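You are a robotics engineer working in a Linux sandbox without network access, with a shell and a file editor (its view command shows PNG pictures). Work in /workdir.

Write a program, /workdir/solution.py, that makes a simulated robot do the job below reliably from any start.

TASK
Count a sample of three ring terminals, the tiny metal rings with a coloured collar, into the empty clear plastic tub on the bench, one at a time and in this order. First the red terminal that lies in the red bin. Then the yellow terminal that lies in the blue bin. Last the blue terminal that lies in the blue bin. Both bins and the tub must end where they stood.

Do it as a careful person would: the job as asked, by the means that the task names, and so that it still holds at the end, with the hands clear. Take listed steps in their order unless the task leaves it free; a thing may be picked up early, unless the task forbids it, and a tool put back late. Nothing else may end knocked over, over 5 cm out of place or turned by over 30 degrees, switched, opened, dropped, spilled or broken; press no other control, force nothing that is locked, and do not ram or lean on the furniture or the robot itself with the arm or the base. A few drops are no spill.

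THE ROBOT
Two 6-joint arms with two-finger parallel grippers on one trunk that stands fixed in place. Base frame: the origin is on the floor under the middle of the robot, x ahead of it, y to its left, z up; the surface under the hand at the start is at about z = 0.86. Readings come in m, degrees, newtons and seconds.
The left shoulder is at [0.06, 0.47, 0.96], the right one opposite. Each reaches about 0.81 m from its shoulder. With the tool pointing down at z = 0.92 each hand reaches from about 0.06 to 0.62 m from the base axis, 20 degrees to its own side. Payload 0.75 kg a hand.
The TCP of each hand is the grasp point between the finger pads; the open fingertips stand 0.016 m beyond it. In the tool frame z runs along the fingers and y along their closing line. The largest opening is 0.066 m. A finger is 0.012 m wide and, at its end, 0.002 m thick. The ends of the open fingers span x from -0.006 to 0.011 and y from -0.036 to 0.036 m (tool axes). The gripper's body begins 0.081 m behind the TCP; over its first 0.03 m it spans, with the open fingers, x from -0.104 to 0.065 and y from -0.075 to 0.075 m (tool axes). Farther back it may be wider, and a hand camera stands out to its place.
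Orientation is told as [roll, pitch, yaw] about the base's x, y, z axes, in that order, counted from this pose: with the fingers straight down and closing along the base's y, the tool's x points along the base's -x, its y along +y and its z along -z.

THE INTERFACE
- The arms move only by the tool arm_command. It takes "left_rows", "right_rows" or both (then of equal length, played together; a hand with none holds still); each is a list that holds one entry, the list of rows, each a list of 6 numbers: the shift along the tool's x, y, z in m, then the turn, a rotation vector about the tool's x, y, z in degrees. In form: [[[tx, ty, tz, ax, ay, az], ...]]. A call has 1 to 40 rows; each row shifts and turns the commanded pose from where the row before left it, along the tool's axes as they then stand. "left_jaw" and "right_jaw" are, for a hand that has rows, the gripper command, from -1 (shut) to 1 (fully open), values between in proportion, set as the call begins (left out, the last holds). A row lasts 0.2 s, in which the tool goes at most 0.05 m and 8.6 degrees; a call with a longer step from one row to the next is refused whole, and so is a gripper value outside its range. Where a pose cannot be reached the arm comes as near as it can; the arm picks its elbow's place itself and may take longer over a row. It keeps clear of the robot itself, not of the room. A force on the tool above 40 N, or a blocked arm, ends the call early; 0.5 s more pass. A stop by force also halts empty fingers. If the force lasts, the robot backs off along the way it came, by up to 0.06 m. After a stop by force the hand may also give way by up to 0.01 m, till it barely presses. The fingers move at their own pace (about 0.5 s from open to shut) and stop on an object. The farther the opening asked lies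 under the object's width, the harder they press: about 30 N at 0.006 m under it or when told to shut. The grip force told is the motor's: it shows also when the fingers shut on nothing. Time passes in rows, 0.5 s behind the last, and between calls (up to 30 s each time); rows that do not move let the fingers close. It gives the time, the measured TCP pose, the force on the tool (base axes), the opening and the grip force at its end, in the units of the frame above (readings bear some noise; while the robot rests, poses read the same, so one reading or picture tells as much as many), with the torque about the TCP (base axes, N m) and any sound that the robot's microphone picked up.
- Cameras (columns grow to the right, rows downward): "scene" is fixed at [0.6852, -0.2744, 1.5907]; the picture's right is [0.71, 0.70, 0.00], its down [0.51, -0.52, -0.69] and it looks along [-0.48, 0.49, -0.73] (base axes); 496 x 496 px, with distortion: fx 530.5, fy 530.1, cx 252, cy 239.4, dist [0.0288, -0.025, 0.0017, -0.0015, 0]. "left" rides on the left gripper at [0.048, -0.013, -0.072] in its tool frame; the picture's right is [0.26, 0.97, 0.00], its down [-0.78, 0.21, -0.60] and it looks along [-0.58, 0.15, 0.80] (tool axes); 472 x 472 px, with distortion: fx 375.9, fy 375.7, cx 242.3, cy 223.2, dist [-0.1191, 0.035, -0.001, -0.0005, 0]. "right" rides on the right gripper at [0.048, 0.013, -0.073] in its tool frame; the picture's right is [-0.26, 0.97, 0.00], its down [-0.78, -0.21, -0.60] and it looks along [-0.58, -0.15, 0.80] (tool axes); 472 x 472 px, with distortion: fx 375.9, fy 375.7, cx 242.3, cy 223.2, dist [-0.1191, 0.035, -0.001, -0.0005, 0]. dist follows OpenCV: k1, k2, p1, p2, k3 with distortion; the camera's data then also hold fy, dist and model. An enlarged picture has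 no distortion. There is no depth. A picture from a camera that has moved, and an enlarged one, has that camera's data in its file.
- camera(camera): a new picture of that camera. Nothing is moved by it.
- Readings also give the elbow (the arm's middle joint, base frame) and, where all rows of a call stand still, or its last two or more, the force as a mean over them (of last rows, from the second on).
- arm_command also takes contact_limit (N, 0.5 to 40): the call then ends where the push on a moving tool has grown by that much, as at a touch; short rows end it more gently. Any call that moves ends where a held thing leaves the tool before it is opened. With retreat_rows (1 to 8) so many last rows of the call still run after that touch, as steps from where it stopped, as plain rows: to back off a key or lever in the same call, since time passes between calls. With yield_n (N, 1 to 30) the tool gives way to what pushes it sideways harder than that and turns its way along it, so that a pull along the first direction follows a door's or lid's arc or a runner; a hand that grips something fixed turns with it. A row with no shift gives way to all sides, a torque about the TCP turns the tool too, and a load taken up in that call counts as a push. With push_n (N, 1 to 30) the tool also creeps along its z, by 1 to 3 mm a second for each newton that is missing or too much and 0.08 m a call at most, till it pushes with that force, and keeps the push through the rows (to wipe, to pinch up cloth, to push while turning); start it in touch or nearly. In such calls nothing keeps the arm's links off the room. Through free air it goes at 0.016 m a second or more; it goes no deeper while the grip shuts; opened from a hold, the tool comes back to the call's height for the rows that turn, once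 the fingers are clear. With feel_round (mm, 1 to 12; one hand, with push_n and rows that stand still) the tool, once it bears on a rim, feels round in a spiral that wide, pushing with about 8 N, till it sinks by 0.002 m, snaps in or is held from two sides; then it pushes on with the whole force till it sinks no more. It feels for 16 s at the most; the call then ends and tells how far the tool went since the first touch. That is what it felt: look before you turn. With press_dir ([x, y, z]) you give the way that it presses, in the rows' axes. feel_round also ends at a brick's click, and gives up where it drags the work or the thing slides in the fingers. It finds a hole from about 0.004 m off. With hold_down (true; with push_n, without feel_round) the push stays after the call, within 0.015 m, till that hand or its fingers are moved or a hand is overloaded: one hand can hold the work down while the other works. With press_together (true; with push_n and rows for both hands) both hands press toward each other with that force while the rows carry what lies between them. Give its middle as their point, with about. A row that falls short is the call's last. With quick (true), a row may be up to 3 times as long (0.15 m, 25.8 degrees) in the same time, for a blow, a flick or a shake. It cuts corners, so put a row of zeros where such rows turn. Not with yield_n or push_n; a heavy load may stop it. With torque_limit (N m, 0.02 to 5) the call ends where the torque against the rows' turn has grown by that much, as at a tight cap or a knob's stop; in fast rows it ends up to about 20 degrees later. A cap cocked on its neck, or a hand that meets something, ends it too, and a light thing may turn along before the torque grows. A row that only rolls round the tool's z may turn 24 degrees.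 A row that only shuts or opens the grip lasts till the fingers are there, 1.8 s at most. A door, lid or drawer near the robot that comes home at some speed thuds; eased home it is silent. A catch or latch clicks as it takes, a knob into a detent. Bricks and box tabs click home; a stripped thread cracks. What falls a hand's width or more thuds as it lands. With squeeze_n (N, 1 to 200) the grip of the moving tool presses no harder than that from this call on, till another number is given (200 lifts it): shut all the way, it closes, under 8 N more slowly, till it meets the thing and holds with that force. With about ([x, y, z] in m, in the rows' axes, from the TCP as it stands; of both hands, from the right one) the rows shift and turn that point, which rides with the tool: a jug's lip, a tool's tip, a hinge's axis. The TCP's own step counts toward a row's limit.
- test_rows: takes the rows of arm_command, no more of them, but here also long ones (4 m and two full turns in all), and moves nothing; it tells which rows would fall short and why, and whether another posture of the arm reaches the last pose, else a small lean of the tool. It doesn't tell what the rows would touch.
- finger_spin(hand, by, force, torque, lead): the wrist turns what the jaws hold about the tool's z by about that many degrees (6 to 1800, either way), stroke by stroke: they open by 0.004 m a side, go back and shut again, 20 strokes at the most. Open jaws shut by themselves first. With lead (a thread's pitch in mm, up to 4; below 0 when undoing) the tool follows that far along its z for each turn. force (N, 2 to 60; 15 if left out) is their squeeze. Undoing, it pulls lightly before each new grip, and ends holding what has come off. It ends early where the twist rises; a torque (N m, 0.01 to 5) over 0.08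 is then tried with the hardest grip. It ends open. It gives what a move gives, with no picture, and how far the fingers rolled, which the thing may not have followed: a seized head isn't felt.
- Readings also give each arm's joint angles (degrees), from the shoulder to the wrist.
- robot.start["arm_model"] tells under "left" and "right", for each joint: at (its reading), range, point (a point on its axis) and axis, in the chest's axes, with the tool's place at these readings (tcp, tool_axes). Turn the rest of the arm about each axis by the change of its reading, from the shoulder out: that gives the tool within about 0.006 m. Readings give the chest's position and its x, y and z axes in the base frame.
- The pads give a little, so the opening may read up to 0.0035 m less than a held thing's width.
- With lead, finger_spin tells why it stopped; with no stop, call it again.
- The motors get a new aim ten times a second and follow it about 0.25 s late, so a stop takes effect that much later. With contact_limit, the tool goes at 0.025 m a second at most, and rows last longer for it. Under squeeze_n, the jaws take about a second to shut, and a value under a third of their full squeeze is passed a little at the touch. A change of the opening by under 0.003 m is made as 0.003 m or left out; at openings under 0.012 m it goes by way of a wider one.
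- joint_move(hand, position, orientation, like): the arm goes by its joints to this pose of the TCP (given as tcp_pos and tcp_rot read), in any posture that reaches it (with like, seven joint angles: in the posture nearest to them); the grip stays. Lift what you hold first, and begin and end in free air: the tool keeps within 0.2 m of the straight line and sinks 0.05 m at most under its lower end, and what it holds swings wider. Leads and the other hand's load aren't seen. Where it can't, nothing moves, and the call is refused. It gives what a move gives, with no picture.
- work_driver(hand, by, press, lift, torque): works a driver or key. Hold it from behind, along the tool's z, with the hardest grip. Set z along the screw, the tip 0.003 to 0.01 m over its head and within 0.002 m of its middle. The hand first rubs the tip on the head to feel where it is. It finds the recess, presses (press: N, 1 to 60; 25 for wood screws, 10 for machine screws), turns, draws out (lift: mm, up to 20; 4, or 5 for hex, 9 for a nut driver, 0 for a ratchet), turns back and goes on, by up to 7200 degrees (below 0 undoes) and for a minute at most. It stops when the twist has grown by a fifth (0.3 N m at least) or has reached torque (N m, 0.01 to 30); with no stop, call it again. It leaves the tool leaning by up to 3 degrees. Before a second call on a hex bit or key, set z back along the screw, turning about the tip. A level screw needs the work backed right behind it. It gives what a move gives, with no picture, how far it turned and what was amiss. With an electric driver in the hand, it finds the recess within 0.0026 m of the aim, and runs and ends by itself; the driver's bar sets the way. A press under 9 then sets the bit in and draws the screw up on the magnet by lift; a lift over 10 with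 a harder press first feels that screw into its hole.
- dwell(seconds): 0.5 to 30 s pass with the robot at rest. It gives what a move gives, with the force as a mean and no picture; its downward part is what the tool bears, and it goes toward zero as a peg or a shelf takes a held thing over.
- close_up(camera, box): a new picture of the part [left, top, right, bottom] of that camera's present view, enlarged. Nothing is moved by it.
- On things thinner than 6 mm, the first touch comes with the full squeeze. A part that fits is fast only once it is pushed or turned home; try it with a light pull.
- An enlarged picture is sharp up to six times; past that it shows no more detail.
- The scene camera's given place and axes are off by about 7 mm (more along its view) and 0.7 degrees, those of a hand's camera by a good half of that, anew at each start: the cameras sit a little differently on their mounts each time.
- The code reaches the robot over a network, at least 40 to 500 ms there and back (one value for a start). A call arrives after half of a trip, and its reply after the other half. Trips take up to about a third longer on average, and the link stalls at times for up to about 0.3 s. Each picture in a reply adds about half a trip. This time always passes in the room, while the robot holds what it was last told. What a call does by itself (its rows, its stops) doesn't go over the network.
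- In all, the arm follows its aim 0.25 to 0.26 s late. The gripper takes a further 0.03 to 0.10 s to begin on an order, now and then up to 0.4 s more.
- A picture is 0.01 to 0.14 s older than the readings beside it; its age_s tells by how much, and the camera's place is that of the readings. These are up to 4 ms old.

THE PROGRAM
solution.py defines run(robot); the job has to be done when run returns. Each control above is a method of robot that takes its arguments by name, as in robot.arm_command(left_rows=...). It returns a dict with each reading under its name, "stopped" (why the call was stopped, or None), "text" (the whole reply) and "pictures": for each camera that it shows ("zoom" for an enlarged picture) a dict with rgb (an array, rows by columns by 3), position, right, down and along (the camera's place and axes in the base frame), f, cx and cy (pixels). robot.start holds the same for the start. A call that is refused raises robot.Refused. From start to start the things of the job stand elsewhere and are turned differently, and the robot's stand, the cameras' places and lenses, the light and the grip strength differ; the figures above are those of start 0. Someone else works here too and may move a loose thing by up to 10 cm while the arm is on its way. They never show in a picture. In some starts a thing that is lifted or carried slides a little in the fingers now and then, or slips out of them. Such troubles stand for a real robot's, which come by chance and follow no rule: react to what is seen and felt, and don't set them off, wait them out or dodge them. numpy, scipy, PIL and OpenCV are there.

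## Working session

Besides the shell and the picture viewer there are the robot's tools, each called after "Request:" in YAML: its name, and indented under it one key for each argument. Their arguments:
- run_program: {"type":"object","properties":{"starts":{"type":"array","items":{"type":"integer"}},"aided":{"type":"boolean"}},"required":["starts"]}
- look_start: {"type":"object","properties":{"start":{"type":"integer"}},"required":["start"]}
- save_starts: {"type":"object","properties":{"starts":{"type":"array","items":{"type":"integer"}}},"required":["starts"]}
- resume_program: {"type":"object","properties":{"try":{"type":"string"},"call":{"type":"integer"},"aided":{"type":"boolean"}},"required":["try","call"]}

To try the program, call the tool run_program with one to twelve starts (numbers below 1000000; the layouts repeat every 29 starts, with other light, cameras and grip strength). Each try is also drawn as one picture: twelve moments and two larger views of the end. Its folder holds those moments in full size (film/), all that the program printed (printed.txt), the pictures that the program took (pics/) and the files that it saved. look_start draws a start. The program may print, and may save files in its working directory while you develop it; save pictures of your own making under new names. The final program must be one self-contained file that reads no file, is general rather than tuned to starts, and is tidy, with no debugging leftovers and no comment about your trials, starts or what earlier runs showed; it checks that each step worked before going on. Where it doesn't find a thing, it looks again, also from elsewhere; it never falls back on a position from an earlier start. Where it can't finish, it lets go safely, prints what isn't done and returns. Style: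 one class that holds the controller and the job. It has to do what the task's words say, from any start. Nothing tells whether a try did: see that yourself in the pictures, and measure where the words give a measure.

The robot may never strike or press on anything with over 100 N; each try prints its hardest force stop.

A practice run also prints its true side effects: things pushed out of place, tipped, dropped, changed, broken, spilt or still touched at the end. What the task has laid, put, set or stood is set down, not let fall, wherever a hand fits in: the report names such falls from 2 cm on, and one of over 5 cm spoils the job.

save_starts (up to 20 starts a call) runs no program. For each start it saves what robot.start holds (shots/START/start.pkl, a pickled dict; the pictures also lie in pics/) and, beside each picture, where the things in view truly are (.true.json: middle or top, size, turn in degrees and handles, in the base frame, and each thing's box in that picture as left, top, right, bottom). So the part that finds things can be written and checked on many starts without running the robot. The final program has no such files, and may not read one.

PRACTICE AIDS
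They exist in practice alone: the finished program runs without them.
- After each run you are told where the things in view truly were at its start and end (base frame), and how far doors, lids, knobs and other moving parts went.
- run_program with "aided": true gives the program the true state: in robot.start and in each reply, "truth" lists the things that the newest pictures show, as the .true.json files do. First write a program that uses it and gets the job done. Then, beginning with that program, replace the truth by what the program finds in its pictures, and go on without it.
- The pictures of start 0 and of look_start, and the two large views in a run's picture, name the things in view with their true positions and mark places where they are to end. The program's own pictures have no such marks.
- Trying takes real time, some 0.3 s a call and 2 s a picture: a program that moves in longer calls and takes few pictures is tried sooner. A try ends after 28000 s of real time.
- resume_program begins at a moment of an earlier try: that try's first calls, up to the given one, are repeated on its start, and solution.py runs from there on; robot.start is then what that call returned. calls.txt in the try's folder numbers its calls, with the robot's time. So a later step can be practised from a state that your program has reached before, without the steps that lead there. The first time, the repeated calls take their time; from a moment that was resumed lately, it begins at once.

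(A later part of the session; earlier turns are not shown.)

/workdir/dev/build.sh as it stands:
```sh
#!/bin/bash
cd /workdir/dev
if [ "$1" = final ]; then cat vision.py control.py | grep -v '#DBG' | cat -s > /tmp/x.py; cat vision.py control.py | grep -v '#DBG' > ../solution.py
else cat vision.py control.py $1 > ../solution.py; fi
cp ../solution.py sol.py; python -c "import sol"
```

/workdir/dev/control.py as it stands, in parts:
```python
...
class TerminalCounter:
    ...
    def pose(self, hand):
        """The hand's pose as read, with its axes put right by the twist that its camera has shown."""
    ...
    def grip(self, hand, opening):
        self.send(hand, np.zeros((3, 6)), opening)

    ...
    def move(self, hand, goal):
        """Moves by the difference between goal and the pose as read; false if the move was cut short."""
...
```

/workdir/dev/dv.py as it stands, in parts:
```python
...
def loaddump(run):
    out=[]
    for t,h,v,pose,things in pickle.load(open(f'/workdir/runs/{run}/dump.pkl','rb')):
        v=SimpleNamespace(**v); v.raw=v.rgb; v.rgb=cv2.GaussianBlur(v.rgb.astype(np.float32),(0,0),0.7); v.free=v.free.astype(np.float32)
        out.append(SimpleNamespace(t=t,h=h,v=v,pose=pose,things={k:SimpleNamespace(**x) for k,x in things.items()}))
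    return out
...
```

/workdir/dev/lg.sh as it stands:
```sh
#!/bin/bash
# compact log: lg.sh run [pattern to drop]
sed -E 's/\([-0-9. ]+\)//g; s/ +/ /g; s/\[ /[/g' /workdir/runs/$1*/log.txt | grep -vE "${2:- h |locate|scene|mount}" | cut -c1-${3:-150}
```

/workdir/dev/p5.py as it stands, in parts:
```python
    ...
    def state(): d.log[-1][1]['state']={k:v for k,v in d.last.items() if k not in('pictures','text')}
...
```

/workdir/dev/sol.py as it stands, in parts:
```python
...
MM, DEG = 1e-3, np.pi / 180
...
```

Request:
run_program:
  starts: [9,7,12,18]
  aided: true

```text
start 9: the program ran to its end; ended at 3296 s after 1320 calls; force stops 0; side effects: none; picture: runs/040_start9/film.png
truly, at the start (base frame, m): ring terminal middle [0.32, 0.27, 0.867], turned -90.0 degrees; weighing tub middle [0.281, 0.014, 0.89], turned 97.0 degrees; ring terminal middle [0.32, -0.19, 0.867], turned -90.0 degrees; ring terminal middle [0.32, -0.15, 0.867], turned -90.0 degrees; blue COUNT bin middle [0.32, -0.17, 0.905], turned -90.0 degrees; red REJECTS bin middle [0.32, 0.27, 0.905], turned -90.0 degrees; sleeved busbar middle [0.485, -0.185, 0.869], turned -92.0 degrees; sleeved busbar middle [0.537, -0.185, 0.869], turned -92.0 degrees; press lever middle [0.568, 0.344, 1.14], turned to -0.0 degrees (shut 0.0, open 70.0); test splice middle [0.477, 0.35, 0.868], turned -89.0 degrees; sleeved busbar middle [0.589, -0.185, 0.869], turned -87.0 degrees; sponge middle [0.51, -0.36, 0.876]; oven temperature dial middle [0.675, -0.035, 0.96], turned to 0.0 degrees (shut 0.0, open 240.0)
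truly, at the end (base frame, m): ring terminal middle [0.272, 0.01, 0.867], turned -80.0 degrees; weighing tub middle [0.277, 0.014, 0.89], turned 96.0 degrees; ring terminal middle [0.278, -0.006, 0.867], turned -87.0 degrees; ring terminal middle [0.281, 0.046, 0.867], turned 93.0 degrees; red REJECTS bin middle [0.319, 0.269, 0.905], turned -90.0 degrees; digital scale tare button middle [0.514, -0.605, 0.879], slid to -0.0 (shut 0.0, open 0.002); press ram middle [0.565, 0.38, 1.015], slid to -0.0 (shut 0.0, open 0.038); test splice middle [0.477, 0.35, 0.868], turned -89.0 degrees; rubber stamp middle [0.52, -0.72, 0.899], turned -85.0 degrees; blue COUNT bin middle [0.314, -0.17, 0.905], turned -88.0 degrees; digital scale middle [0.6, -0.55, 0.869], turned -90.0 degrees
truly, parts that move: press lever turns from 0 (shut) to 70 (open) degrees: -0 at the start, -0 to -0 on the way, -0 at the end; oven temperature dial turns from 0 (shut) to 240 (open) degrees: 0 at the start, 0 to 0 on the way, 0 at the end; press ram slides from 0 (shut) to 38 (open) mm: -0 at the start, -0 to -0 on the way, -0 at the end; counter reset button slides from 0 (shut) to 3 (open) mm: -0 at the start, -0 to -0 on the way, -0 at the end; oven tray slides from 0 (shut) to 165 (open) mm: 0 at the start, 0 to 0 on the way, 0 at the end; oven switch turns from -25 (shut) to 25 (open) degrees: -25 at the start, -25 to -25 on the way, -25 at the end; printer switch turns from -25 (shut) to 25 (open) degrees: -25 at the start, -25 to -25 on the way, -25 at the end; print button slides from 0 (shut) to 3 (open) mm: -0 at the start, -0 to -0 on the way, -0 at the end
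The red terminal is in the tub.
The yellow terminal is in the tub.
The blue terminal is in the tub.

start 7: the program ran to its end; ended at 971 s after 577 calls; force stops 0; side effects: none; picture: runs/040_start7/film.png
truly, at the start (base frame, m): ring terminal middle [0.371, 0.27, 0.867], turned -90.0 degrees; weighing tub middle [0.322, -0.008, 0.89], turned -12.0 degrees; ring terminal middle [0.37, -0.19, 0.867], turned -90.0 degrees; ring terminal middle [0.37, -0.15, 0.867], turned -90.0 degrees; blue COUNT bin middle [0.37, -0.17, 0.905], turned -90.0 degrees; red REJECTS bin middle [0.37, 0.27, 0.905], turned -90.0 degrees; sleeved busbar middle [0.535, -0.185, 0.869], turned -92.0 degrees; sleeved busbar middle [0.587, -0.185, 0.869], turned -92.0 degrees; press lever middle [0.618, 0.344, 1.14], turned to -0.0 degrees (shut 0.0, open 70.0); test splice middle [0.527, 0.35, 0.868], turned -89.0 degrees; sponge middle [0.56, -0.36, 0.876]; press ram middle [0.615, 0.38, 1.015], slid to -0.0 (shut 0.0, open 0.038); sleeved busbar middle [0.639, -0.185, 0.869], turned -87.0 degrees
truly, at the end (base frame, m): ring terminal middle [0.325, -0.019, 0.867], turned 162.0 degrees; weighing tub middle [0.322, -0.015, 0.89], turned -17.0 degrees; ring terminal middle [0.303, -0.012, 0.867], turned -17.0 degrees; ring terminal middle [0.295, -0.004, 0.867], turned -26.0 degrees; red REJECTS bin middle [0.37, 0.27, 0.905], turned -90.0 degrees; digital scale tare button middle [0.564, -0.605, 0.879], slid to -0.0 (shut 0.0, open 0.002); test splice middle [0.527, 0.35, 0.868], turned -89.0 degrees; press ram middle [0.615, 0.38, 1.015], slid to -0.0 (shut 0.0, open 0.038); sponge middle [0.56, -0.36, 0.876]; press lever middle [0.618, 0.344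, 1.14], turned to -0.0 degrees (shut 0.0, open 70.0); blue COUNT bin middle [0.369, -0.171, 0.905], turned -90.0 degrees; rubber stamp middle [0.57, -0.72, 0.899], turned -85.0 degrees
truly, parts that move: press lever turns from 0 (shut) to 70 (open) degrees: -0 at the start, -0 to -0 on the way, -0 at the end; press ram slides from 0 (shut) to 38 (open) mm: -0 at the start, -0 to -0 on the way, -0 at the end; digital scale tare button slides from 0 (shut) to 2 (open) mm: -0 at the start, -0 to -0 on the way, -0 at the end; oven tray slides from 0 (shut) to 165 (open) mm: 0 at the start, 0 to 0 on the way, 0 at the end; counter reset button slides from 0 (shut) to 3 (open) mm: -0 at the start, -0 to -0 on the way, -0 at the end; oven temperature dial turns from 0 (shut) to 240 (open) degrees: 0 at the start, 0 to 0 on the way, 0 at the end; oven switch turns from -25 (shut) to 25 (open) degrees: -25 at the start, -25 to -25 on the way, -25 at the end; printer switch turns from -25 (shut) to 25 (open) degrees: -25 at the start, -25 to -25 on the way, -25 at the end
The red terminal is in the tub.
The yellow terminal is in the tub.
The blue terminal is in the tub.

start 12: the program ran to its end; ended at 2046 s after 846 calls; force stops 0; side effects: none; picture: runs/040_start12/film.png
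truly, at the start (base frame, m): ring terminal middle [0.421, 0.32, 0.867], turned -90.0 degrees; weighing tub middle [0.356, 0.057, 0.89], turned -144.0 degrees; ring terminal middle [0.42, -0.14, 0.867], turned -90.0 degrees; ring terminal middle [0.42, -0.1, 0.867], turned -90.0 degrees; blue COUNT bin middle [0.42, -0.12, 0.905], turned -90.0 degrees; red REJECTS bin middle [0.42, 0.32, 0.905], turned -90.0 degrees; sleeved busbar middle [0.585, -0.135, 0.869], turned -92.0 degrees; press lever middle [0.668, 0.394, 1.14], turned to -0.0 degrees (shut 0.0, open 70.0); sleeved busbar middle [0.637, -0.135, 0.869], turned -92.0 degrees; press ram middle [0.665, 0.43, 1.015], slid to -0.0 (shut 0.0, open 0.038)
truly, at the end (base frame, m): ring terminal middle [0.39, 0.074, 0.867], turned 125.0 degrees; weighing tub middle [0.355, 0.058, 0.89], turned -139.0 degrees; ring terminal middle [0.351, 0.06, 0.867], turned 43.0 degrees; ring terminal middle [0.374, 0.066, 0.867], turned 42.0 degrees; red REJECTS bin middle [0.42, 0.32, 0.905], turned -90.0 degrees; test splice middle [0.577, 0.55, 0.868], turned -94.0 degrees; digital scale tare button middle [0.614, -0.555, 0.879], slid to -0.0 (shut 0.0, open 0.002); press lever middle [0.668, 0.394, 1.14], turned to -0.0 degrees (shut 0.0, open 70.0)
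truly, parts that move: press lever turns from 0 (shut) to 70 (open) degrees: -0 at the start, -0 to -0 on the way, -0 at the end; press ram slides from 0 (shut) to 38 (open) mm: -0 at the start, -0 to -0 on the way, -0 at the end; oven temperature dial turns from 0 (shut) to 240 (open) degrees: 0 at the start, 0 to 0 on the way, 0 at the end; counter reset button slides from 0 (shut) to 3 (open) mm: -0 at the start, -0 to -0 on the way, -0 at the end; oven tray slides from 0 (shut) to 165 (open) mm: 0 at the start, 0 to 0 on the way, 0 at the end; oven switch turns from -25 (shut) to 25 (open) degrees: -25 at the start, -25 to -25 on the way, -25 at the end; printer switch turns from -25 (shut) to 25 (open) degrees: -25 at the start, -25 to -25 on the way, -25 at the end; print button slides from 0 (shut) to 3 (open) mm: -0 at the start, -0 to -0 on the way, -0 at the end
The red terminal is not in the tub.
The yellow terminal is in the tub.
The blue terminal is in the tub.

start 18: the program ran to its end; ended at 1339 s after 690 calls; force stops 2, the hardest at 40 N; side effects: tub was pushed out of place; picture: runs/040_start18/film.png
truly, at the start (base frame, m): ring terminal middle [0.42, 0.27, 0.867], turned -90.0 degrees; weighing tub middle [0.36, 0.028, 0.89], turned -107.0 degrees; ring terminal middle [0.42, -0.19, 0.867], turned -90.0 degrees; ring terminal middle [0.42, -0.15, 0.867], turned -90.0 degrees; blue COUNT bin middle [0.42, -0.17, 0.905], turned -90.0 degrees; red REJECTS bin middle [0.42, 0.27, 0.905], turned -90.0 degrees; sleeved busbar middle [0.585, -0.185, 0.869], turned -92.0 degrees; sleeved busbar middle [0.637, -0.185, 0.869], turned -92.0 degrees; sponge middle [0.61, -0.36, 0.876]
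truly, at the end (base frame, m): ring terminal middle [0.446, 0.033, 0.867], turned 44.0 degrees; weighing tub middle [0.431, 0.032, 0.89], turned -133.0 degrees; ring terminal middle [0.425, 0.014, 0.867], turned 136.0 degrees; red REJECTS bin middle [0.42, 0.27, 0.905], turned -90.0 degrees; test splice middle [0.577, 0.35, 0.868], turned -89.0 degrees; blue COUNT bin middle [0.418, -0.179, 0.905], turned -95.0 degrees; digital scale tare button middle [0.614, -0.605, 0.879], slid to -0.0 (shut 0.0, open 0.002); sponge middle [0.61, -0.36, 0.876]
truly, parts that move: press ram slides from 0 (shut) to 38 (open) mm: -0 at the start, -0 to -0 on the way, -0 at the end; oven tray slides from 0 (shut) to 165 (open) mm: 0 at the start, 0 to 0 on the way, 0 at the end; oven temperature dial turns from 0 (shut) to 240 (open) degrees: 0 at the start, 0 to 0 on the way, 0 at the end; oven switch turns from -25 (shut) to 25 (open) degrees: -25 at the start, -25 to -25 on the way, -25 at the end; digital scale tare button slides from 0 (shut) to 2 (open) mm: -0 at the start, -0 to -0 on the way, -0 at the end; printer switch turns from -25 (shut) to 25 (open) degrees: -25 at the start, -25 to -25 on the way, -25 at the end; print button slides from 0 (shut) to 3 (open) mm: -0 at the start, -0 to -0 on the way, -0 at the end; counter reset button slides from 0 (shut) to 3 (open) mm: -0 at the start, -0 to -0 on the way, -0 at the end
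The red terminal is in the tub.
The yellow terminal is not in the tub.
The blue terminal is in the tub.
```

```bash
cd /workdir; dev/lg.sh 040_start18 ' h |mount|scene|locate|release' 175 | grep -vE "scan . \[[-0-9. ]+\]$" | cut -c1-175
```

```text
23 COLOUR red
27 scan l [419. 274.7] red [412. 274. 865.] 3 r0 q60 o180
27 grasp [-5. -0.2 4. ] 0.0 [2.9 0. 0. ] gap 12.5 open 18.0 score 9.7
52 at [-1.4 1.1 -1.2] [-0.4 -0. 0.1]54 grip 6.2
54 DROP [356.3 187.4 861. ]
66 TRUTH [363. 185. 863.] y-95 t0 o88 [420. -190. 867.] y-90 t0 o160 [420. -150. 867.] y-90 t0 o123 | wei [360. 28.] -107 red [420. 270.] -90 blu [420. -170.] -90
70 scan l [355.1 188.9] red [365. 188. 860.] -5 r0 q44? o84
78 scan l [310.1 148.9] red [338. 217. 860.] 86 r0 q37? o126 red [341. 189. 860.] 91 r138 q43? o98
90 scan l [310.1 228.9] red [360. 179. 860.] -5 r0 q61 o75
90 stray [-21.3 -141.1] [0. 0. 0.]
107 scan l [360.3 178.8] red [364. 187. 860.] -4 r0 q44? o83
115 scan l [315.3 138.8] red [335. 212. 860.] 87 r0 q40? o125
129 scan l [315.3 218.8] red [364. 176. 860.] -2 r-138 q49 o74
129 grasp [137.5 41.8 5. ] 10.0 [7.7 25.5 -25.5] gap 1.9 open 13.0 score -30.9
159 at [0.6 -0.4 2.8] [0.4 -0.4 -0.6]161 grip 6.0
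161 DROP [394.8 174.5 861.2]
177 TRUTH [391. 181. 863.] y-110 t135 o72 [420. -190. 867.] y-90 t0 o175 [420. -150. 867.] y-90 t0 o135 | wei [437. 53.] -105 red [420. 270.] -90 blu [420. -170.] -90
184 scan l [395.5 177.3] red [403. 180. 860.] 154 r138 q32 o86
184 stray [-20.6 -inf] [0. 0. 0.]
193 scan l [403.2 179.7] red [403. 182. 860.] 159 r-138 q52 o87
193 grasp [152.8 7.8 4. ] -160.0 [358.9 19.1 19.1] gap 4.0 open 13.0 score -24.3
209 lost sight at 110.0
214 scan l [402.5 182.2] red [403. 184. 860.] 159 r-138 q56 o89
214 stray [-25.2 -inf] [0. 0. 0.]
214 scan l [403.3 184.1] red [405. 183. 860.] 158 r-138 q50 o89
214 grasp [154.9 10.5 4.4] 20.0 [178.3 21.2 21.2] gap 4.2 open 13.0 score -25.3
250 STOP [6.3 -5.9 4.9] [407.1 170.9 901.7] stopped in row 1 (left hand): the force on the tool passed its limit at 40 N (the readings 
260 scan l [405.3 183.5] red [401. 184. 860.] 150 r0 q38 o90
260 stray [-17.2 -inf] [0. 0. 0.]
260 scan l [401.4 183.9] red [410. 182. 860.] 160 r138 q33 o89
260 grasp [154.9 4. 4.2] 10.0 [170.2 21.2 21.2] gap 3.8 open 13.0 score -26.0
292 lost sight at 110.0
303 scan l [409.7 181.8] red [400. 184. 860.] 159 r-138 q48? o89
325 scan l [364.7 221.8] red [400. 180. 860.] 160 r-138 q58 o84
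325 stray [-28.1 -inf] [0. 0. 0.]
338 scan l [400.5 180.1] red [400. 183. 860.] 159 r-138 q57 o88
338 grasp [153.1 10.1 4. ] -160.0 [359.5 19.1 19.1] gap 4.1 open 13.0 score -29.4
367 at [-0.5 -1.5 2.2] [-0.6 0.2 -0. ]369 grip 6.0
369 DROP [404.4 119.8 860.3]
384 TRUTH [394. 133. 863.] y128 t0 o70 [420. -190. 867.] y-90 t0 o154 [420. -150. 867.] y-90 t0 o114 | wei [429. 25.] -136 red [420. 270.] -90 blu [420. -170.] -90
389 scan l [403.8 120.2] red [401. 143. 860.] -139 r0 q43 o41
389 stray [-0.4 -109. ] [100. 0. 0.]
400 SLIDE left [36.8 -1.9 0. ] at [0. 42. 51.] 226.2 cost 607.9
414 pinch 7.8 5.4 [0.2 1.3 -2.1] [0.4 0.2 0.2]
426 SLIDE left [4.7 -2.5 0. ] at [0. 42. 51.] 46.2 cost 608.6
430 scan l [401.5 142.7] red [401. 147. 860.] -139 r0 q39 o93
430 grasp [37. 124. 1.6] -180.0 [40.7 4.2 -4.2] gap 10.9 open 18.0 score 8.4
453 at [0.1 1.3 0.4] [-0.2 0.7 0.4]455 grip 6.2
477 at [2. -2.6 -0.1] [-0. -0.3 -0.3]
488 scan l [465.3 31.2] red [485. 27. 863.] 141 r0 q40 o-25
488 COUNTED red [8.8 -16.7 4. ]
488 COLOUR yellow
500 scan r [418. -173.7] yellow [412. -193. 863.] -0 r0 q67 o163 blue [412. -153. 863.] -1 r0 q57 o123
500 grasp [-5.9 -20.4 4. ] 0.0 [-0.5 0. 0. ] gap 12.5 open 18.0 score 9.7
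525 at [0.3 0.6 -0.6] [0.2 -0.1 0.2]527 grip 6.0
527 DROP [418.6 -86.4 859.2]
543 TRUTH [471. 28. 867.] y50 t0 o-26 [489. -71. 863.] y-93 t0 o57 [421. -146. 867.] y-90 t0 o112 | wei [461. 27.] -135 blu [420. -166.] -90 red [420. 270.] -90
551 scan r [417.5 -84.8] yellow [475. -74. 860.] -3 r0 q42 o55
551 stray [-63.7 -42.2] [-40. 20. 0.]
574 SLIDE left [-37.8 18.9 -0. ] at [0. 42. 51.] 46.2 cost 604.5
587 pinch 7.0 22.6 [0.9 2.4 -3.4] [-0.1 -0.4 -0.5]
596 SLIDE left [2.3 -2.1 -0. ] at [0. 42. 51.] 226.2 cost 567.0
612 scan r [475.4 -74.2] red [433. 34. 864.] 140 r0 q67 o-21 yellow [473. -80. 860.] -4 r0 q35 o101
612 grasp [-63.4 -128. 0.5] -95.0 [260.7 -3. 0. ] gap -4.3 open 27.0 score -28.6
647 at [1.7 0.2 1.7] [-0.2 -0. -0.2]649 grip 15.6
649 DROP [395.6 -41.7 859.9]
671 TRUTH [432. 51. 867.] y51 t0 o-25 [391. -46. 863.] y139 t0 o34 [420. -156. 867.] y-94 t0 o145 | wei [421. 50.] -134 blu [418. -179.] -95 red [420. 270.] -90
678 scan r [394.3 -41.5] yellow [397. -46. 860.] -131 r0 q46 o35 blue [339. -154. 860.] -96 r0 q41? o155 blue [336. -129. 860.] -66 r0 q45? o131
678 stray [-55.4 -13.2] [40. 40. 0.]
703 SLIDE left [38.9 31. -0. ] at [0. 42. 51.] 226.2 cost 566.6
719 pinch 7.3 21.9 [-0.7 1.1 -4.3] [0.1 0. 0.5]
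731 SLIDE left [2.6 -1.8 -0. ] at [0. 42. 51.] 46.2 cost 565.8
743 scan r [397.3 -46.2] yellow [397. -40. 860.] -124 r0 q37 o81
743 grasp [-138. -42.8 1.8] -180.0 [55.8 -2.9 0.8] gap 10.9 open 18.0 score 9.4
770 at [0.3 0. 0. ] [-0.3 0.2 0. ]773 grip 6.0
773 DROP [441.1 -94.3 858.7]
788 TRUTH [469. 82. 867.] y51 t0 o-23 [408. -56. 863.] y126 t0 o80 [420. -156. 867.] y-94 t0 o177 | wei [458. 83.] -134 blu [418. -179.] -95 red [420. 270.] -90
793 scan r [441.3 -94.2] yellow [409. -52. 860.] -139 r0 q60 o87
793 stray [-0.7 7.1] [0. 0. 0.]
806 scan r [409.1 -52.4] yellow [414. -49. 860.] -138 r0 q40 o82
806 grasp [-133.2 -60.3 2.1] -170.0 [51.8 -5.2 3. ] gap 10.6 open 18.0 score 7.1
820 lost sight at 110.0
826 scan r [414.4 -48.6] yellow [412. -50. 860.] -138 r0 q41 o84
826 stray [0.8 2.9] [0. 0. 0.]
826 scan r [411.5 -50. ] yellow [413. -49. 860.] -137 r0 q34 o83
826 grasp [-133.4 -59.2 2. ] -10.0 [-147.4 -2.9 0.8] gap 7.0 open 18.0 score 2.6
873 at [-0.8 -1. -0.4] [-0. 0. -0.2]875 grip 6.0
902 STOP [-1.3 1.2 2.7] [396.3 91.4 918.3] stopped in row 2 (right hand): the force on the tool passed its limit at 40 N (the reading 
937 FAILED found no way into the tub
937 COLOUR blue
942 scan r [429.7 -175.9] blue [412. -158. 862.] -2 r0 q71 o192
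942 grasp [-15.1 18.4 4. ] 0.0 [-1.8 0. 0. ] gap 12.5 open 18.0 score 9.6
964 at [-0.4 -1.3 -0.2] [-0.2 -0.1 0.4]966 grip 6.0
966 DROP [432.3 -91.2 857.5]
980 TRUTH [477. 97. 867.] y49 t0 o-24 [420. -130. 867.] y54 t135 o166 [331. 27. 863.] y179 t135 o82 | wei [465. 97.] -136 blu [418. -179.] -95 red [420. 270.] -90
1003 scan r [387.3 -49.7] blue [320. 6. 860.] 96 r138 q47? o100
1029 scan r [429.7 -175.9] yellow [408. -125. 863.] -28 r0 q43 o164
1041 scan r [420. -220.] yellow [404. -124. 863.] -30 r0 q52 o163
1052 scan l [420. 60.] red [489. 95. 862.] 141 r0 q60 o-23
1057 scan l [467.3 96.1] red [489. 94. 865.] 141 r0 q64 o-23
1070 scan r [260. -80.] blue [374. -87. 860.] -2 r-138 q41? o138
1087 scan l [260. 60.] blue [344. 18. 860.] 87 r0 q34 o77
1087 stray [9.7 9.4] [-20. -20. 0.]
1094 scan l [343.6 18.3] blue [339. 21. 860.] 92 r0 q38 o79
1094 grasp [-146. 34.7 -0.5] -180.0 [271.6 0. 0. ] gap 20.8 open 18.0 score 9.7
1118 at [-0.8 0.2 0.8] [-0.3 0.2 0.2]1120 grip 6.0
1120 DROP [377.5 188.5 860.5]
1134 TRUTH [477. 97. 867.] y49 t0 o-24 [338. 107. 863.] y-150 t135 o71 | wei [465. 97.] -136 red [420. 270.] -90 blu [418. -179.] -95
1139 scan l [375.9 189.6] blue [354. 102. 860.] 123 r138 q48 o65
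1139 stray [8.7 -16. ] [0. -60. 0.]
1146 scan l [353.9 102.2] blue [348. 103. 860.] 122 r0 q47 o71
1146 grasp [-85.5 89. 0.9] -180.0 [301.6 0. 0. ] gap 9.7 open 18.0 score 9.6
1170 at [-0. -0.7 0.7] [-0.3 0.2 -0.2]1172 grip 6.2
1172 DROP [425.6 188.4 859.1]
1188 TRUTH [477. 97. 867.] y49 t0 o-24 [441. 172. 863.] y108 t0 o39 | wei [465. 97.] -136 red [420. 270.] -90 blu [418. -179.] -95
1192 scan l [424.1 189.9] blue [443. 182. 860.] -160 r0 q44 o49
1192 stray [-20.2 -inf] [-20. -60. 0.]
1208 SLIDE left [-17.1 -58.6 0. ] at [-0. 42. 51.] 44.3 cost 587.1
1220 pinch 7.8 6.2 [-1. 0.4 -3.2] [0.2 0.1 0.5]
1229 SLIDE left [-0. -0.5 -0. ] at [-0. 42. 51.] 44.3 cost 589.9
1240 scan l [442.5 181.9] blue [442. 184. 860.] -160 r0 q51 o85
1240 grasp [95.7 111.3 2.5] 85.0 [-74.5 23.2 6.2] gap 4.1 open 27.0 score -5.2
1270 at [-0.8 -0.9 5.6] [-0.1 -0.4 -0.3]1272 grip 15.6
1293 at [-1.4 0.6 0.2] [-0.1 -0.4 -0.3]
1304 scan l [449.4 42.7] blue [450. 30. 863.] -136 r0 q45 o-23 red [472. 36. 863.] 132 r0 q42 o-21
1304 COUNTED blue [-9.1 -9.9 4. ]
1313 SLIDE left [-17.8 -9.6 -0. ] at [-0. 42. 51.] 44.3 cost 589.6
1324 pinch 7.3 16.1 [0.2 1.2 -3.8] [0.2 0.1 0.3]
1333 SLIDE left [-1.2 -0. -0. ] at [-0. 42. 51.] 224.3 cost 584.1
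```

```bash
cd /workdir/dev; python - <<'E'
from dv import *
L=loaddump('040_start18')
for d in L:
    if 60<d.t<262: print('%.0f'%d.t,d.h,d.pose[:3]/MM,d.pose[3:]/DEG)
E
sed -n '/^129 grasp/,/^177/p' ../runs/040_start18/log.txt | cut -c1-400; python dv.py 040_start18:90,115,129,140,144,147,184,193; ls ../runs/040_start18/film
```

```text
70 left [ 286.7  187.  1046.2] [0.1 0.5 0.2]
78 left [ 319.6  218.4 1055.3] [-99.8  -0.6  -0.4]
90 left [ 323.9  162.5 1055.7] [99.6 -0.4 -0.5]
107 left [ 293.1  174.4 1041.1] [0.7 0.8 0.9]
115 left [ 326.4  207.9 1049.4] [-100.2    0.3    0.2]
129 left [ 328.2  148.8 1050.4] [100.   -0.1  -0.3]
148 left [319.8 126.8 958.2] [  7.5  25.3 -25.5]
150 left [342.2 160.8 905.8] [  5.5  26.  -25.3]
152 left [353.5 173.5 886.6] [  5.7  25.  -25.4]
184 left [ 327.9  174.5 1044.7] [-0.4  0.6  0.8]
193 left [ 333.   179.5 1050.4] [0.1 0.5 0.2]
209 left [441.4 145.2 968.3] [-1.3  6.7  4.8]
214 left [ 331.2  182.7 1055.5] [-0.  -0.3 -0.9]
214 left [ 331.2  182.7 1055.5] [ 0.3  0.  -0.9]
245 left [442.  143.2 964.3] [178.2   7.1   4.8]
247 left [416.8 158.8 911.5] [-179.8   16.    15.5]
260 left [ 336.9  184.1 1056.9] [ 0.1 -0.9 -1.5]
260 left [ 336.9  184.1 1056.9] [ 0.2 -0.7 -0.6]
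129 grasp [137.5  41.8   5. ] 10.0 [  7.7  25.5 -25.5] gap 1.9 open 13.0 score -30.9
148   h 92.8 shift [-3.3  8.6  0. ] -2.1 r 0.0 q 72 48
150   h 40.4 shift [-1.5 -0.7  3.3] 0.6 r 0.0 q 73 48
152   h 18.0 shift [ 2.   1.6 -1.3] -1.3 r 0.0 q 64 32
(0.5 -0.3 16.3 0.8 6)(0.3 0.3 14.3 0.7 6)(0.4 0.3 11.9 0.3 6)(0.6 0.1 10.5 0.9 7)(0.5 -0.1 9.0 1.4 8)(0.6 -0.5 8.8 3.2 12)159   at [ 0.6 -0.4  2.8] [ 0.4 -0.4 -0.6]161   grip 6.0
161 DROP [394.8 174.5 861.2]
177 TRUTH [391. 181. 863.] y-110 t135 o72 [ 420. -190.  867.] y-90 t0 o175 [ 420. -150.  867.] y-90 t0 o135 | wei [437.  53.] -105 red [420. 270.] -90 blu [ 420. -170.] -90
00_0s.png
01_42s.png
02_78s.png
03_173s.png
04_252s.png
05_369s.png
06_508s.png
07_671s.png
08_880s.png
09_1035s.png
10_1188s.png
11_1339s.png
```

View /workdir/m.png

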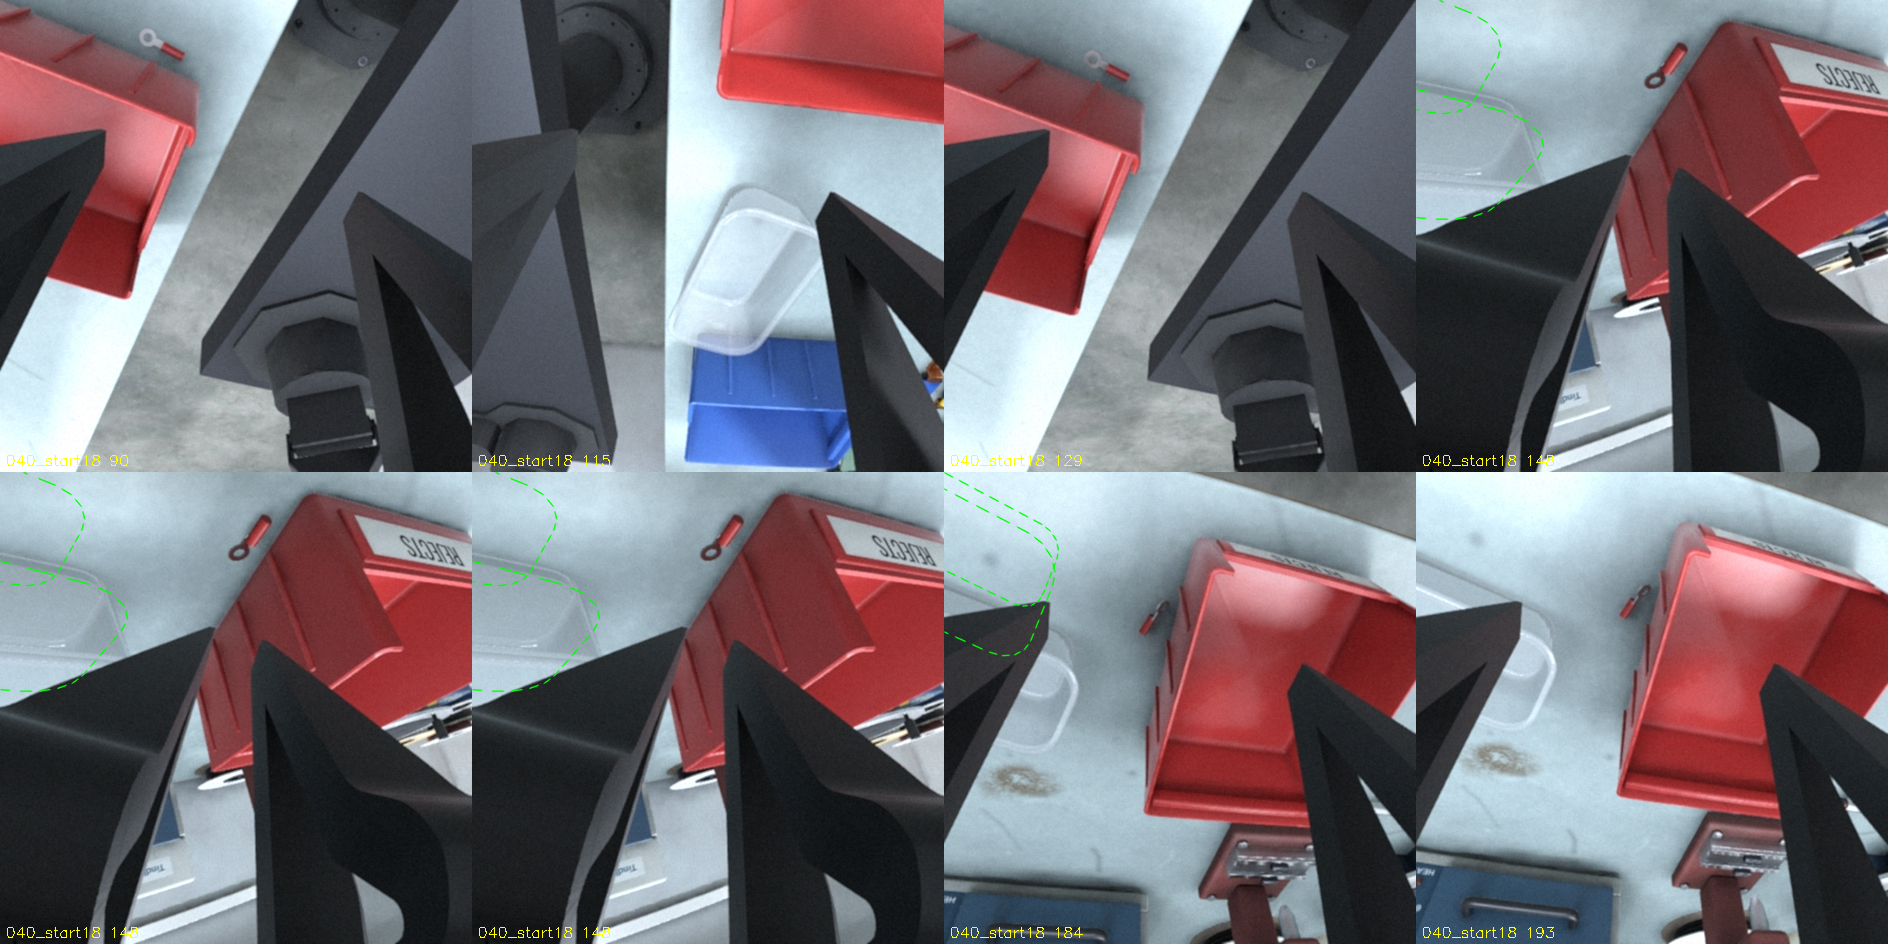

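```bash
cd /workdir; awk '$2>125 && $2<153' runs/040_start18/calls.txt; cat > dev/p21.py <<'E'


class Probe(TerminalCounter):
    def tub(self):
        T = self.robot.camera(camera="scene")["truth"]
        T = sum(T.values(), []) if isinstance(T, dict) else T
        print("%.0f" % self.state["t"], np.round(self.pose(self.hands[0])[:3] / MM), np.round(self.pose(self.hands[0])[3:] / DEG), [(t["centre"], t["yaw"]) for t in T if "tub" in t["name"]])

    def run(self):
        hand = self.hands[0]
        self.tub()
        a, b = self.pose(hand), np.array([0.312, 0.120, 0.985, 7.5 * DEG, 25 * DEG, -25 * DEG])
        for k in np.linspace(0, 1, 5)[1:]:
            self.move(hand, a + k * (b - a)); self.tub()
        self.grip(hand, 13 * MM); self.tub()
        for z in (0.975, 0.965, 0.955, 0.945):
            b[2] = z; self.move(hand, b); self.tub()


def run(robot):
    robot.start.setdefault("chest position", [0, 0, 0.96])
    Probe(robot).run()
E
cd dev; ./build.sh p21.py
```

```text
55 127.9 s arm_command
56 128.7 s arm_command
57 128.8 s camera
58 142.2 s arm_command
59 147.3 s arm_command
60 148.3 s arm_command
61 148.3 s camera
62 150.4 s arm_command
63 150.4 s camera
64 152.1 s arm_command
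65 152.2 s camera
```

Request:
resume_program:
  try: "runs/040_start18"
  call: 57
  aided: true

```text
start 18: the program ran to its end; ended at 144 s after 19 calls; force stops 0; side effects: none; picture: runs/041_start18/film.png
truly, at the start (base frame, m): ring terminal middle [0.42, 0.27, 0.867], turned -90.0 degrees; weighing tub middle [0.36, 0.028, 0.89], turned -107.0 degrees; ring terminal middle [0.42, -0.19, 0.867], turned -90.0 degrees; ring terminal middle [0.42, -0.15, 0.867], turned -90.0 degrees; blue COUNT bin middle [0.42, -0.17, 0.905], turned -90.0 degrees; red REJECTS bin middle [0.42, 0.27, 0.905], turned -90.0 degrees; sleeved busbar middle [0.585, -0.185, 0.869], turned -92.0 degrees; sleeved busbar middle [0.637, -0.185, 0.869], turned -92.0 degrees; sponge middle [0.61, -0.36, 0.876]
truly, at the end (base frame, m): ring terminal middle [0.363, 0.185, 0.863], turned -95.0 degrees; weighing tub middle [0.437, 0.053, 0.89], turned -105.0 degrees; ring terminal middle [0.42, -0.19, 0.867], turned -90.0 degrees; ring terminal middle [0.42, -0.15, 0.867], turned -90.0 degrees; red REJECTS bin middle [0.42, 0.27, 0.905], turned -90.0 degrees; blue COUNT bin middle [0.42, -0.17, 0.905], turned -90.0 degrees; test splice middle [0.577, 0.35, 0.868], turned -89.0 degrees; sleeved busbar middle [0.585, -0.185, 0.869], turned -92.0 degrees; digital scale tare button middle [0.614, -0.605, 0.879], slid to -0.0 (shut 0.0, open 0.002); sponge middle [0.61, -0.36, 0.876]
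truly, parts that move: press ram slides from 0 (shut) to 38 (open) mm: -0 at the start, -0 to -0 on the way, -0 at the end; oven tray slides from 0 (shut) to 165 (open) mm: 0 at the start, 0 to 0 on the way, 0 at the end; digital scale tare button slides from 0 (shut) to 2 (open) mm: -0 at the start, -0 to -0 on the way, -0 at the end
129 [ 328.  149. 1050.] [95.  2.  0.] [([0.36, 0.028, 0.89], -107.0)]
130 [ 326.  140. 1039.] [74.  7. -6.] [([0.36, 0.028, 0.89], -107.0)]
132 [ 320.  133. 1018.] [ 51.  14. -13.] [([0.36, 0.028, 0.89], -107.0)]
134 [ 316.  127. 1000.] [ 29.  19. -19.] [([0.36, 0.028, 0.89], -107.0)]
135 [311. 121. 982.] [  8.  25. -25.] [([0.36, 0.028, 0.89], -107.0)]
140 [311. 121. 982.] [  7.  26. -25.] [([0.36, 0.028, 0.89], -107.0)]
141 [312. 119. 978.] [  7.  25. -25.] [([0.36, 0.028, 0.89], -107.0)]
142 [312. 119. 966.] [  7.  25. -25.] [([0.409, 0.044, 0.89], -105.0)]
143 [312. 120. 956.] [  8.  25. -25.] [([0.437, 0.053, 0.89], -105.0)]
144 [312. 122. 944.] [  8.  25. -25.] [([0.437, 0.053, 0.89], -105.0)]
```

```bash
cd /workdir; dev/lg.sh 040_start12 ' h |mount|scene|locate|release|pinch' 400 | grep -vE "scan . \[[-0-9. ]+\]$" | sed -E 's/ \[4[12][0-9]\. -1[0-9]+\. 867\.\] y-90 t0 o[0-9]+//g; s/red \[420.*//' | awk '/COLOUR yellow/{exit} {print}' | cut -c1-140 | head -120
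```

```text
24 COLOUR red
28 scan l [419.4 321.9] red [412. 322. 865.] 3 r0 q67 o211
28 grasp [-5.1 -0.1 4. ] 0.0 [2.5 0. 0. ] gap 12.5 open 18.0 score 9.7
45 lost sight at 20.0
53 scan l [419.2 322.6] red [475. 368. 865.] -36 r0 q65 o265
53 grasp [58.3 48.5 7.4] 85.0 [49. 25.5 -25.5] gap 2.7 open 22.0 score -15.1
84 at [0.9 0.8 -0.8] [0.3 0.1 -0.5]86 grip 15.6
86 DROP [430.8 109.7 858.8]
100 TRUTH [461. 109. 863.] y-160 t0 o49 | wei [356. 57.] -144 
104 scan l [429.5 111.9] red [458. 115. 860.] -71 r0 q55 o47
104 stray [4. -137.] [0. 0. 0.]
113 scan l [457.7 115.4] red [458. 116. 860.] -72 r0 q44 o47
113 grasp [116.2 -12.2 2.2] 90.0 [17.6 -1.6 5.8] gap 11.4 open 27.0 score 3.7
136 at [-0.3 0.2 2.3] [0.4 0.1 0.1]138 grip 15.4
138 DROP [438.1 86. 858.4]
155 TRUTH [429. 81. 924.] y112 t0 o8 | wei [356. 57.] -144 blu [420. -120.] -90 
160 scan l [437.4 86.3] red [470. 84. 860.] -160 r0 q33 o40
160 stray [9. -77.] [0. 80. 0.]
167 scan l [469.5 84.4] red [471. 88. 860.] -155 r-138 q31 o42
167 grasp [109.5 -43. 2.2] -180.0 [25.3 -1.5 2.6] gap 13.9 open 18.0 score 9.0
178 lost sight at 110.0
184 scan l [471.2 88.1] red [467. 82. 860.] -160 r-138 q30 o36
184 stray [8. -79.9] [0. 80. 0.]
191 SLIDE left [-0. 83. -0.] at [0. 42. 51.] 216.3 cost 516.8
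219 SLIDE left [-3.2 -0.8 -0. ] at [0. 42. 51.] 36.3 cost 460.1
223 scan l [467. 82.] red [463. 188. 860.] 25 r0 q30 o55
223 grasp [116.8 -21.1 2.2] -180.0 [205.1 3. 0. ] gap 9.7 open 18.0 score 7.4
239 lost sight at 110.0
248 scan l [462.6 188.5] red [465. 165. 860.] -161 r-138 q35 o34
248 stray [5.8 -inf] [0. -80. 0.]
256 scan l [465. 165.2] red [457. 168. 860.] -157 r0 q30 o27
256 grasp [95.5 -35.7 3.5] -10.0 [-166.8 2.3 8.7] gap 10.2 open 18.0 score 4.0
274 lost sight at 110.0
285 scan l [457.3 168.4] red [451. 163. 860.] 18 r0 q34 o39
285 stray [-0.5 -inf] [0. -80. 0.]
296 SLIDE left [-3.9 -78.3 -0. ] at [0. 42. 51.] 36.3 cost 515.5
318 SLIDE left [-0.1 -0.1 0. ] at [0. 42. 51.] 216.3 cost 510.9
324 scan l [451.3 163.5] red [453. 71. 860.] -167 r0 q33 o23
324 grasp [83.8 -47. 2.4] -20.0 [-186.9 -0.8 2.9] gap 10.1 open 18.0 score 4.2
345 lost sight at 110.0
355 scan l [453.1 71.4] red [453. 89. 860.] 17 r0 q39 o44
355 stray [8.2 -87.7] [0. 0. 0.]
363 scan l [452.9 89. ] red [451. 85. 860.] 15 r0 q33 o41
363 grasp [94.2 -39.2 3.1] -180.0 [195. -2.3 8.7] gap 9.7 open 18.0 score 7.6
382 lost sight at 110.0
392 scan l [450.8 85.1] red [461. 90. 860.] -157 r0 q33 o35
392 stray [7.9 -85.2] [0. 80. 0.]
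392 scan l [461.4 90.2] red [448. 87. 860.] 15 r0 q36 o40
392 grasp [91.1 -36.8 4.3] 10.0 [25. -12. 20.8] gap 10.8 open 18.0 score 3.9
412 lost sight at 110.0
418 scan l [448.1 86.7] red [450. 85. 860.] 23 r0 q38 o41
418 stray [1.7 -92.5] [0. 80. 0.]
427 SLIDE left [-3. 82.1 0. ] at [0. 42. 51.] 216.3 cost 510.8
456 SLIDE left [-2.1 -0.3 0. ] at [0. 42. 51.] 216.3 cost 454.4
461 scan l [450. 85.3] red [450. 197. 860.] -165 r0 q38 o35
461 grasp [112. -11.9 2.3] -170.0 [25.2 2.1 2.1] gap 6.6 open 18.0 score 1.4
473 lost sight at 110.0
478 scan l [450.4 197.4] red [447. 169. 860.] -160 r0 q38 o24
478 stray [-0.9 -inf] [0. -80. 0.]
489 SLIDE left [-4.2 -75.1 -0. ] at [0. 42. 51.] 216.3 cost 507.2
518 SLIDE left [-0.9 -1.4 -0. ] at [0. 42. 51.] 216.3 cost 501.7
523 scan l [447.4 169.2] red [441. 90. 860.] 20 r138 q29 o34
523 grasp [86.1 -35.3 3.9] -180.0 [199.9 -5.4 20.3] gap 9.7 open 18.0 score 5.7
542 lost sight at 110.0
552 scan l [441.4 89.7] red [459. 111. 860.] -154 r-138 q34 o41
552 stray [9.2 -102.5] [0. 0. 0.]
561 scan l [459.5 111.3] red [441. 103. 860.] -156 r0 q34 o22
561 grasp [88.7 -30.3 4.5] 0.0 [-156.3 -10.5 18.2] gap 10.9 open 18.0 score 5.7
583 lost sight at 110.0
583 FAILED could not bring the red terminal into the tub
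```

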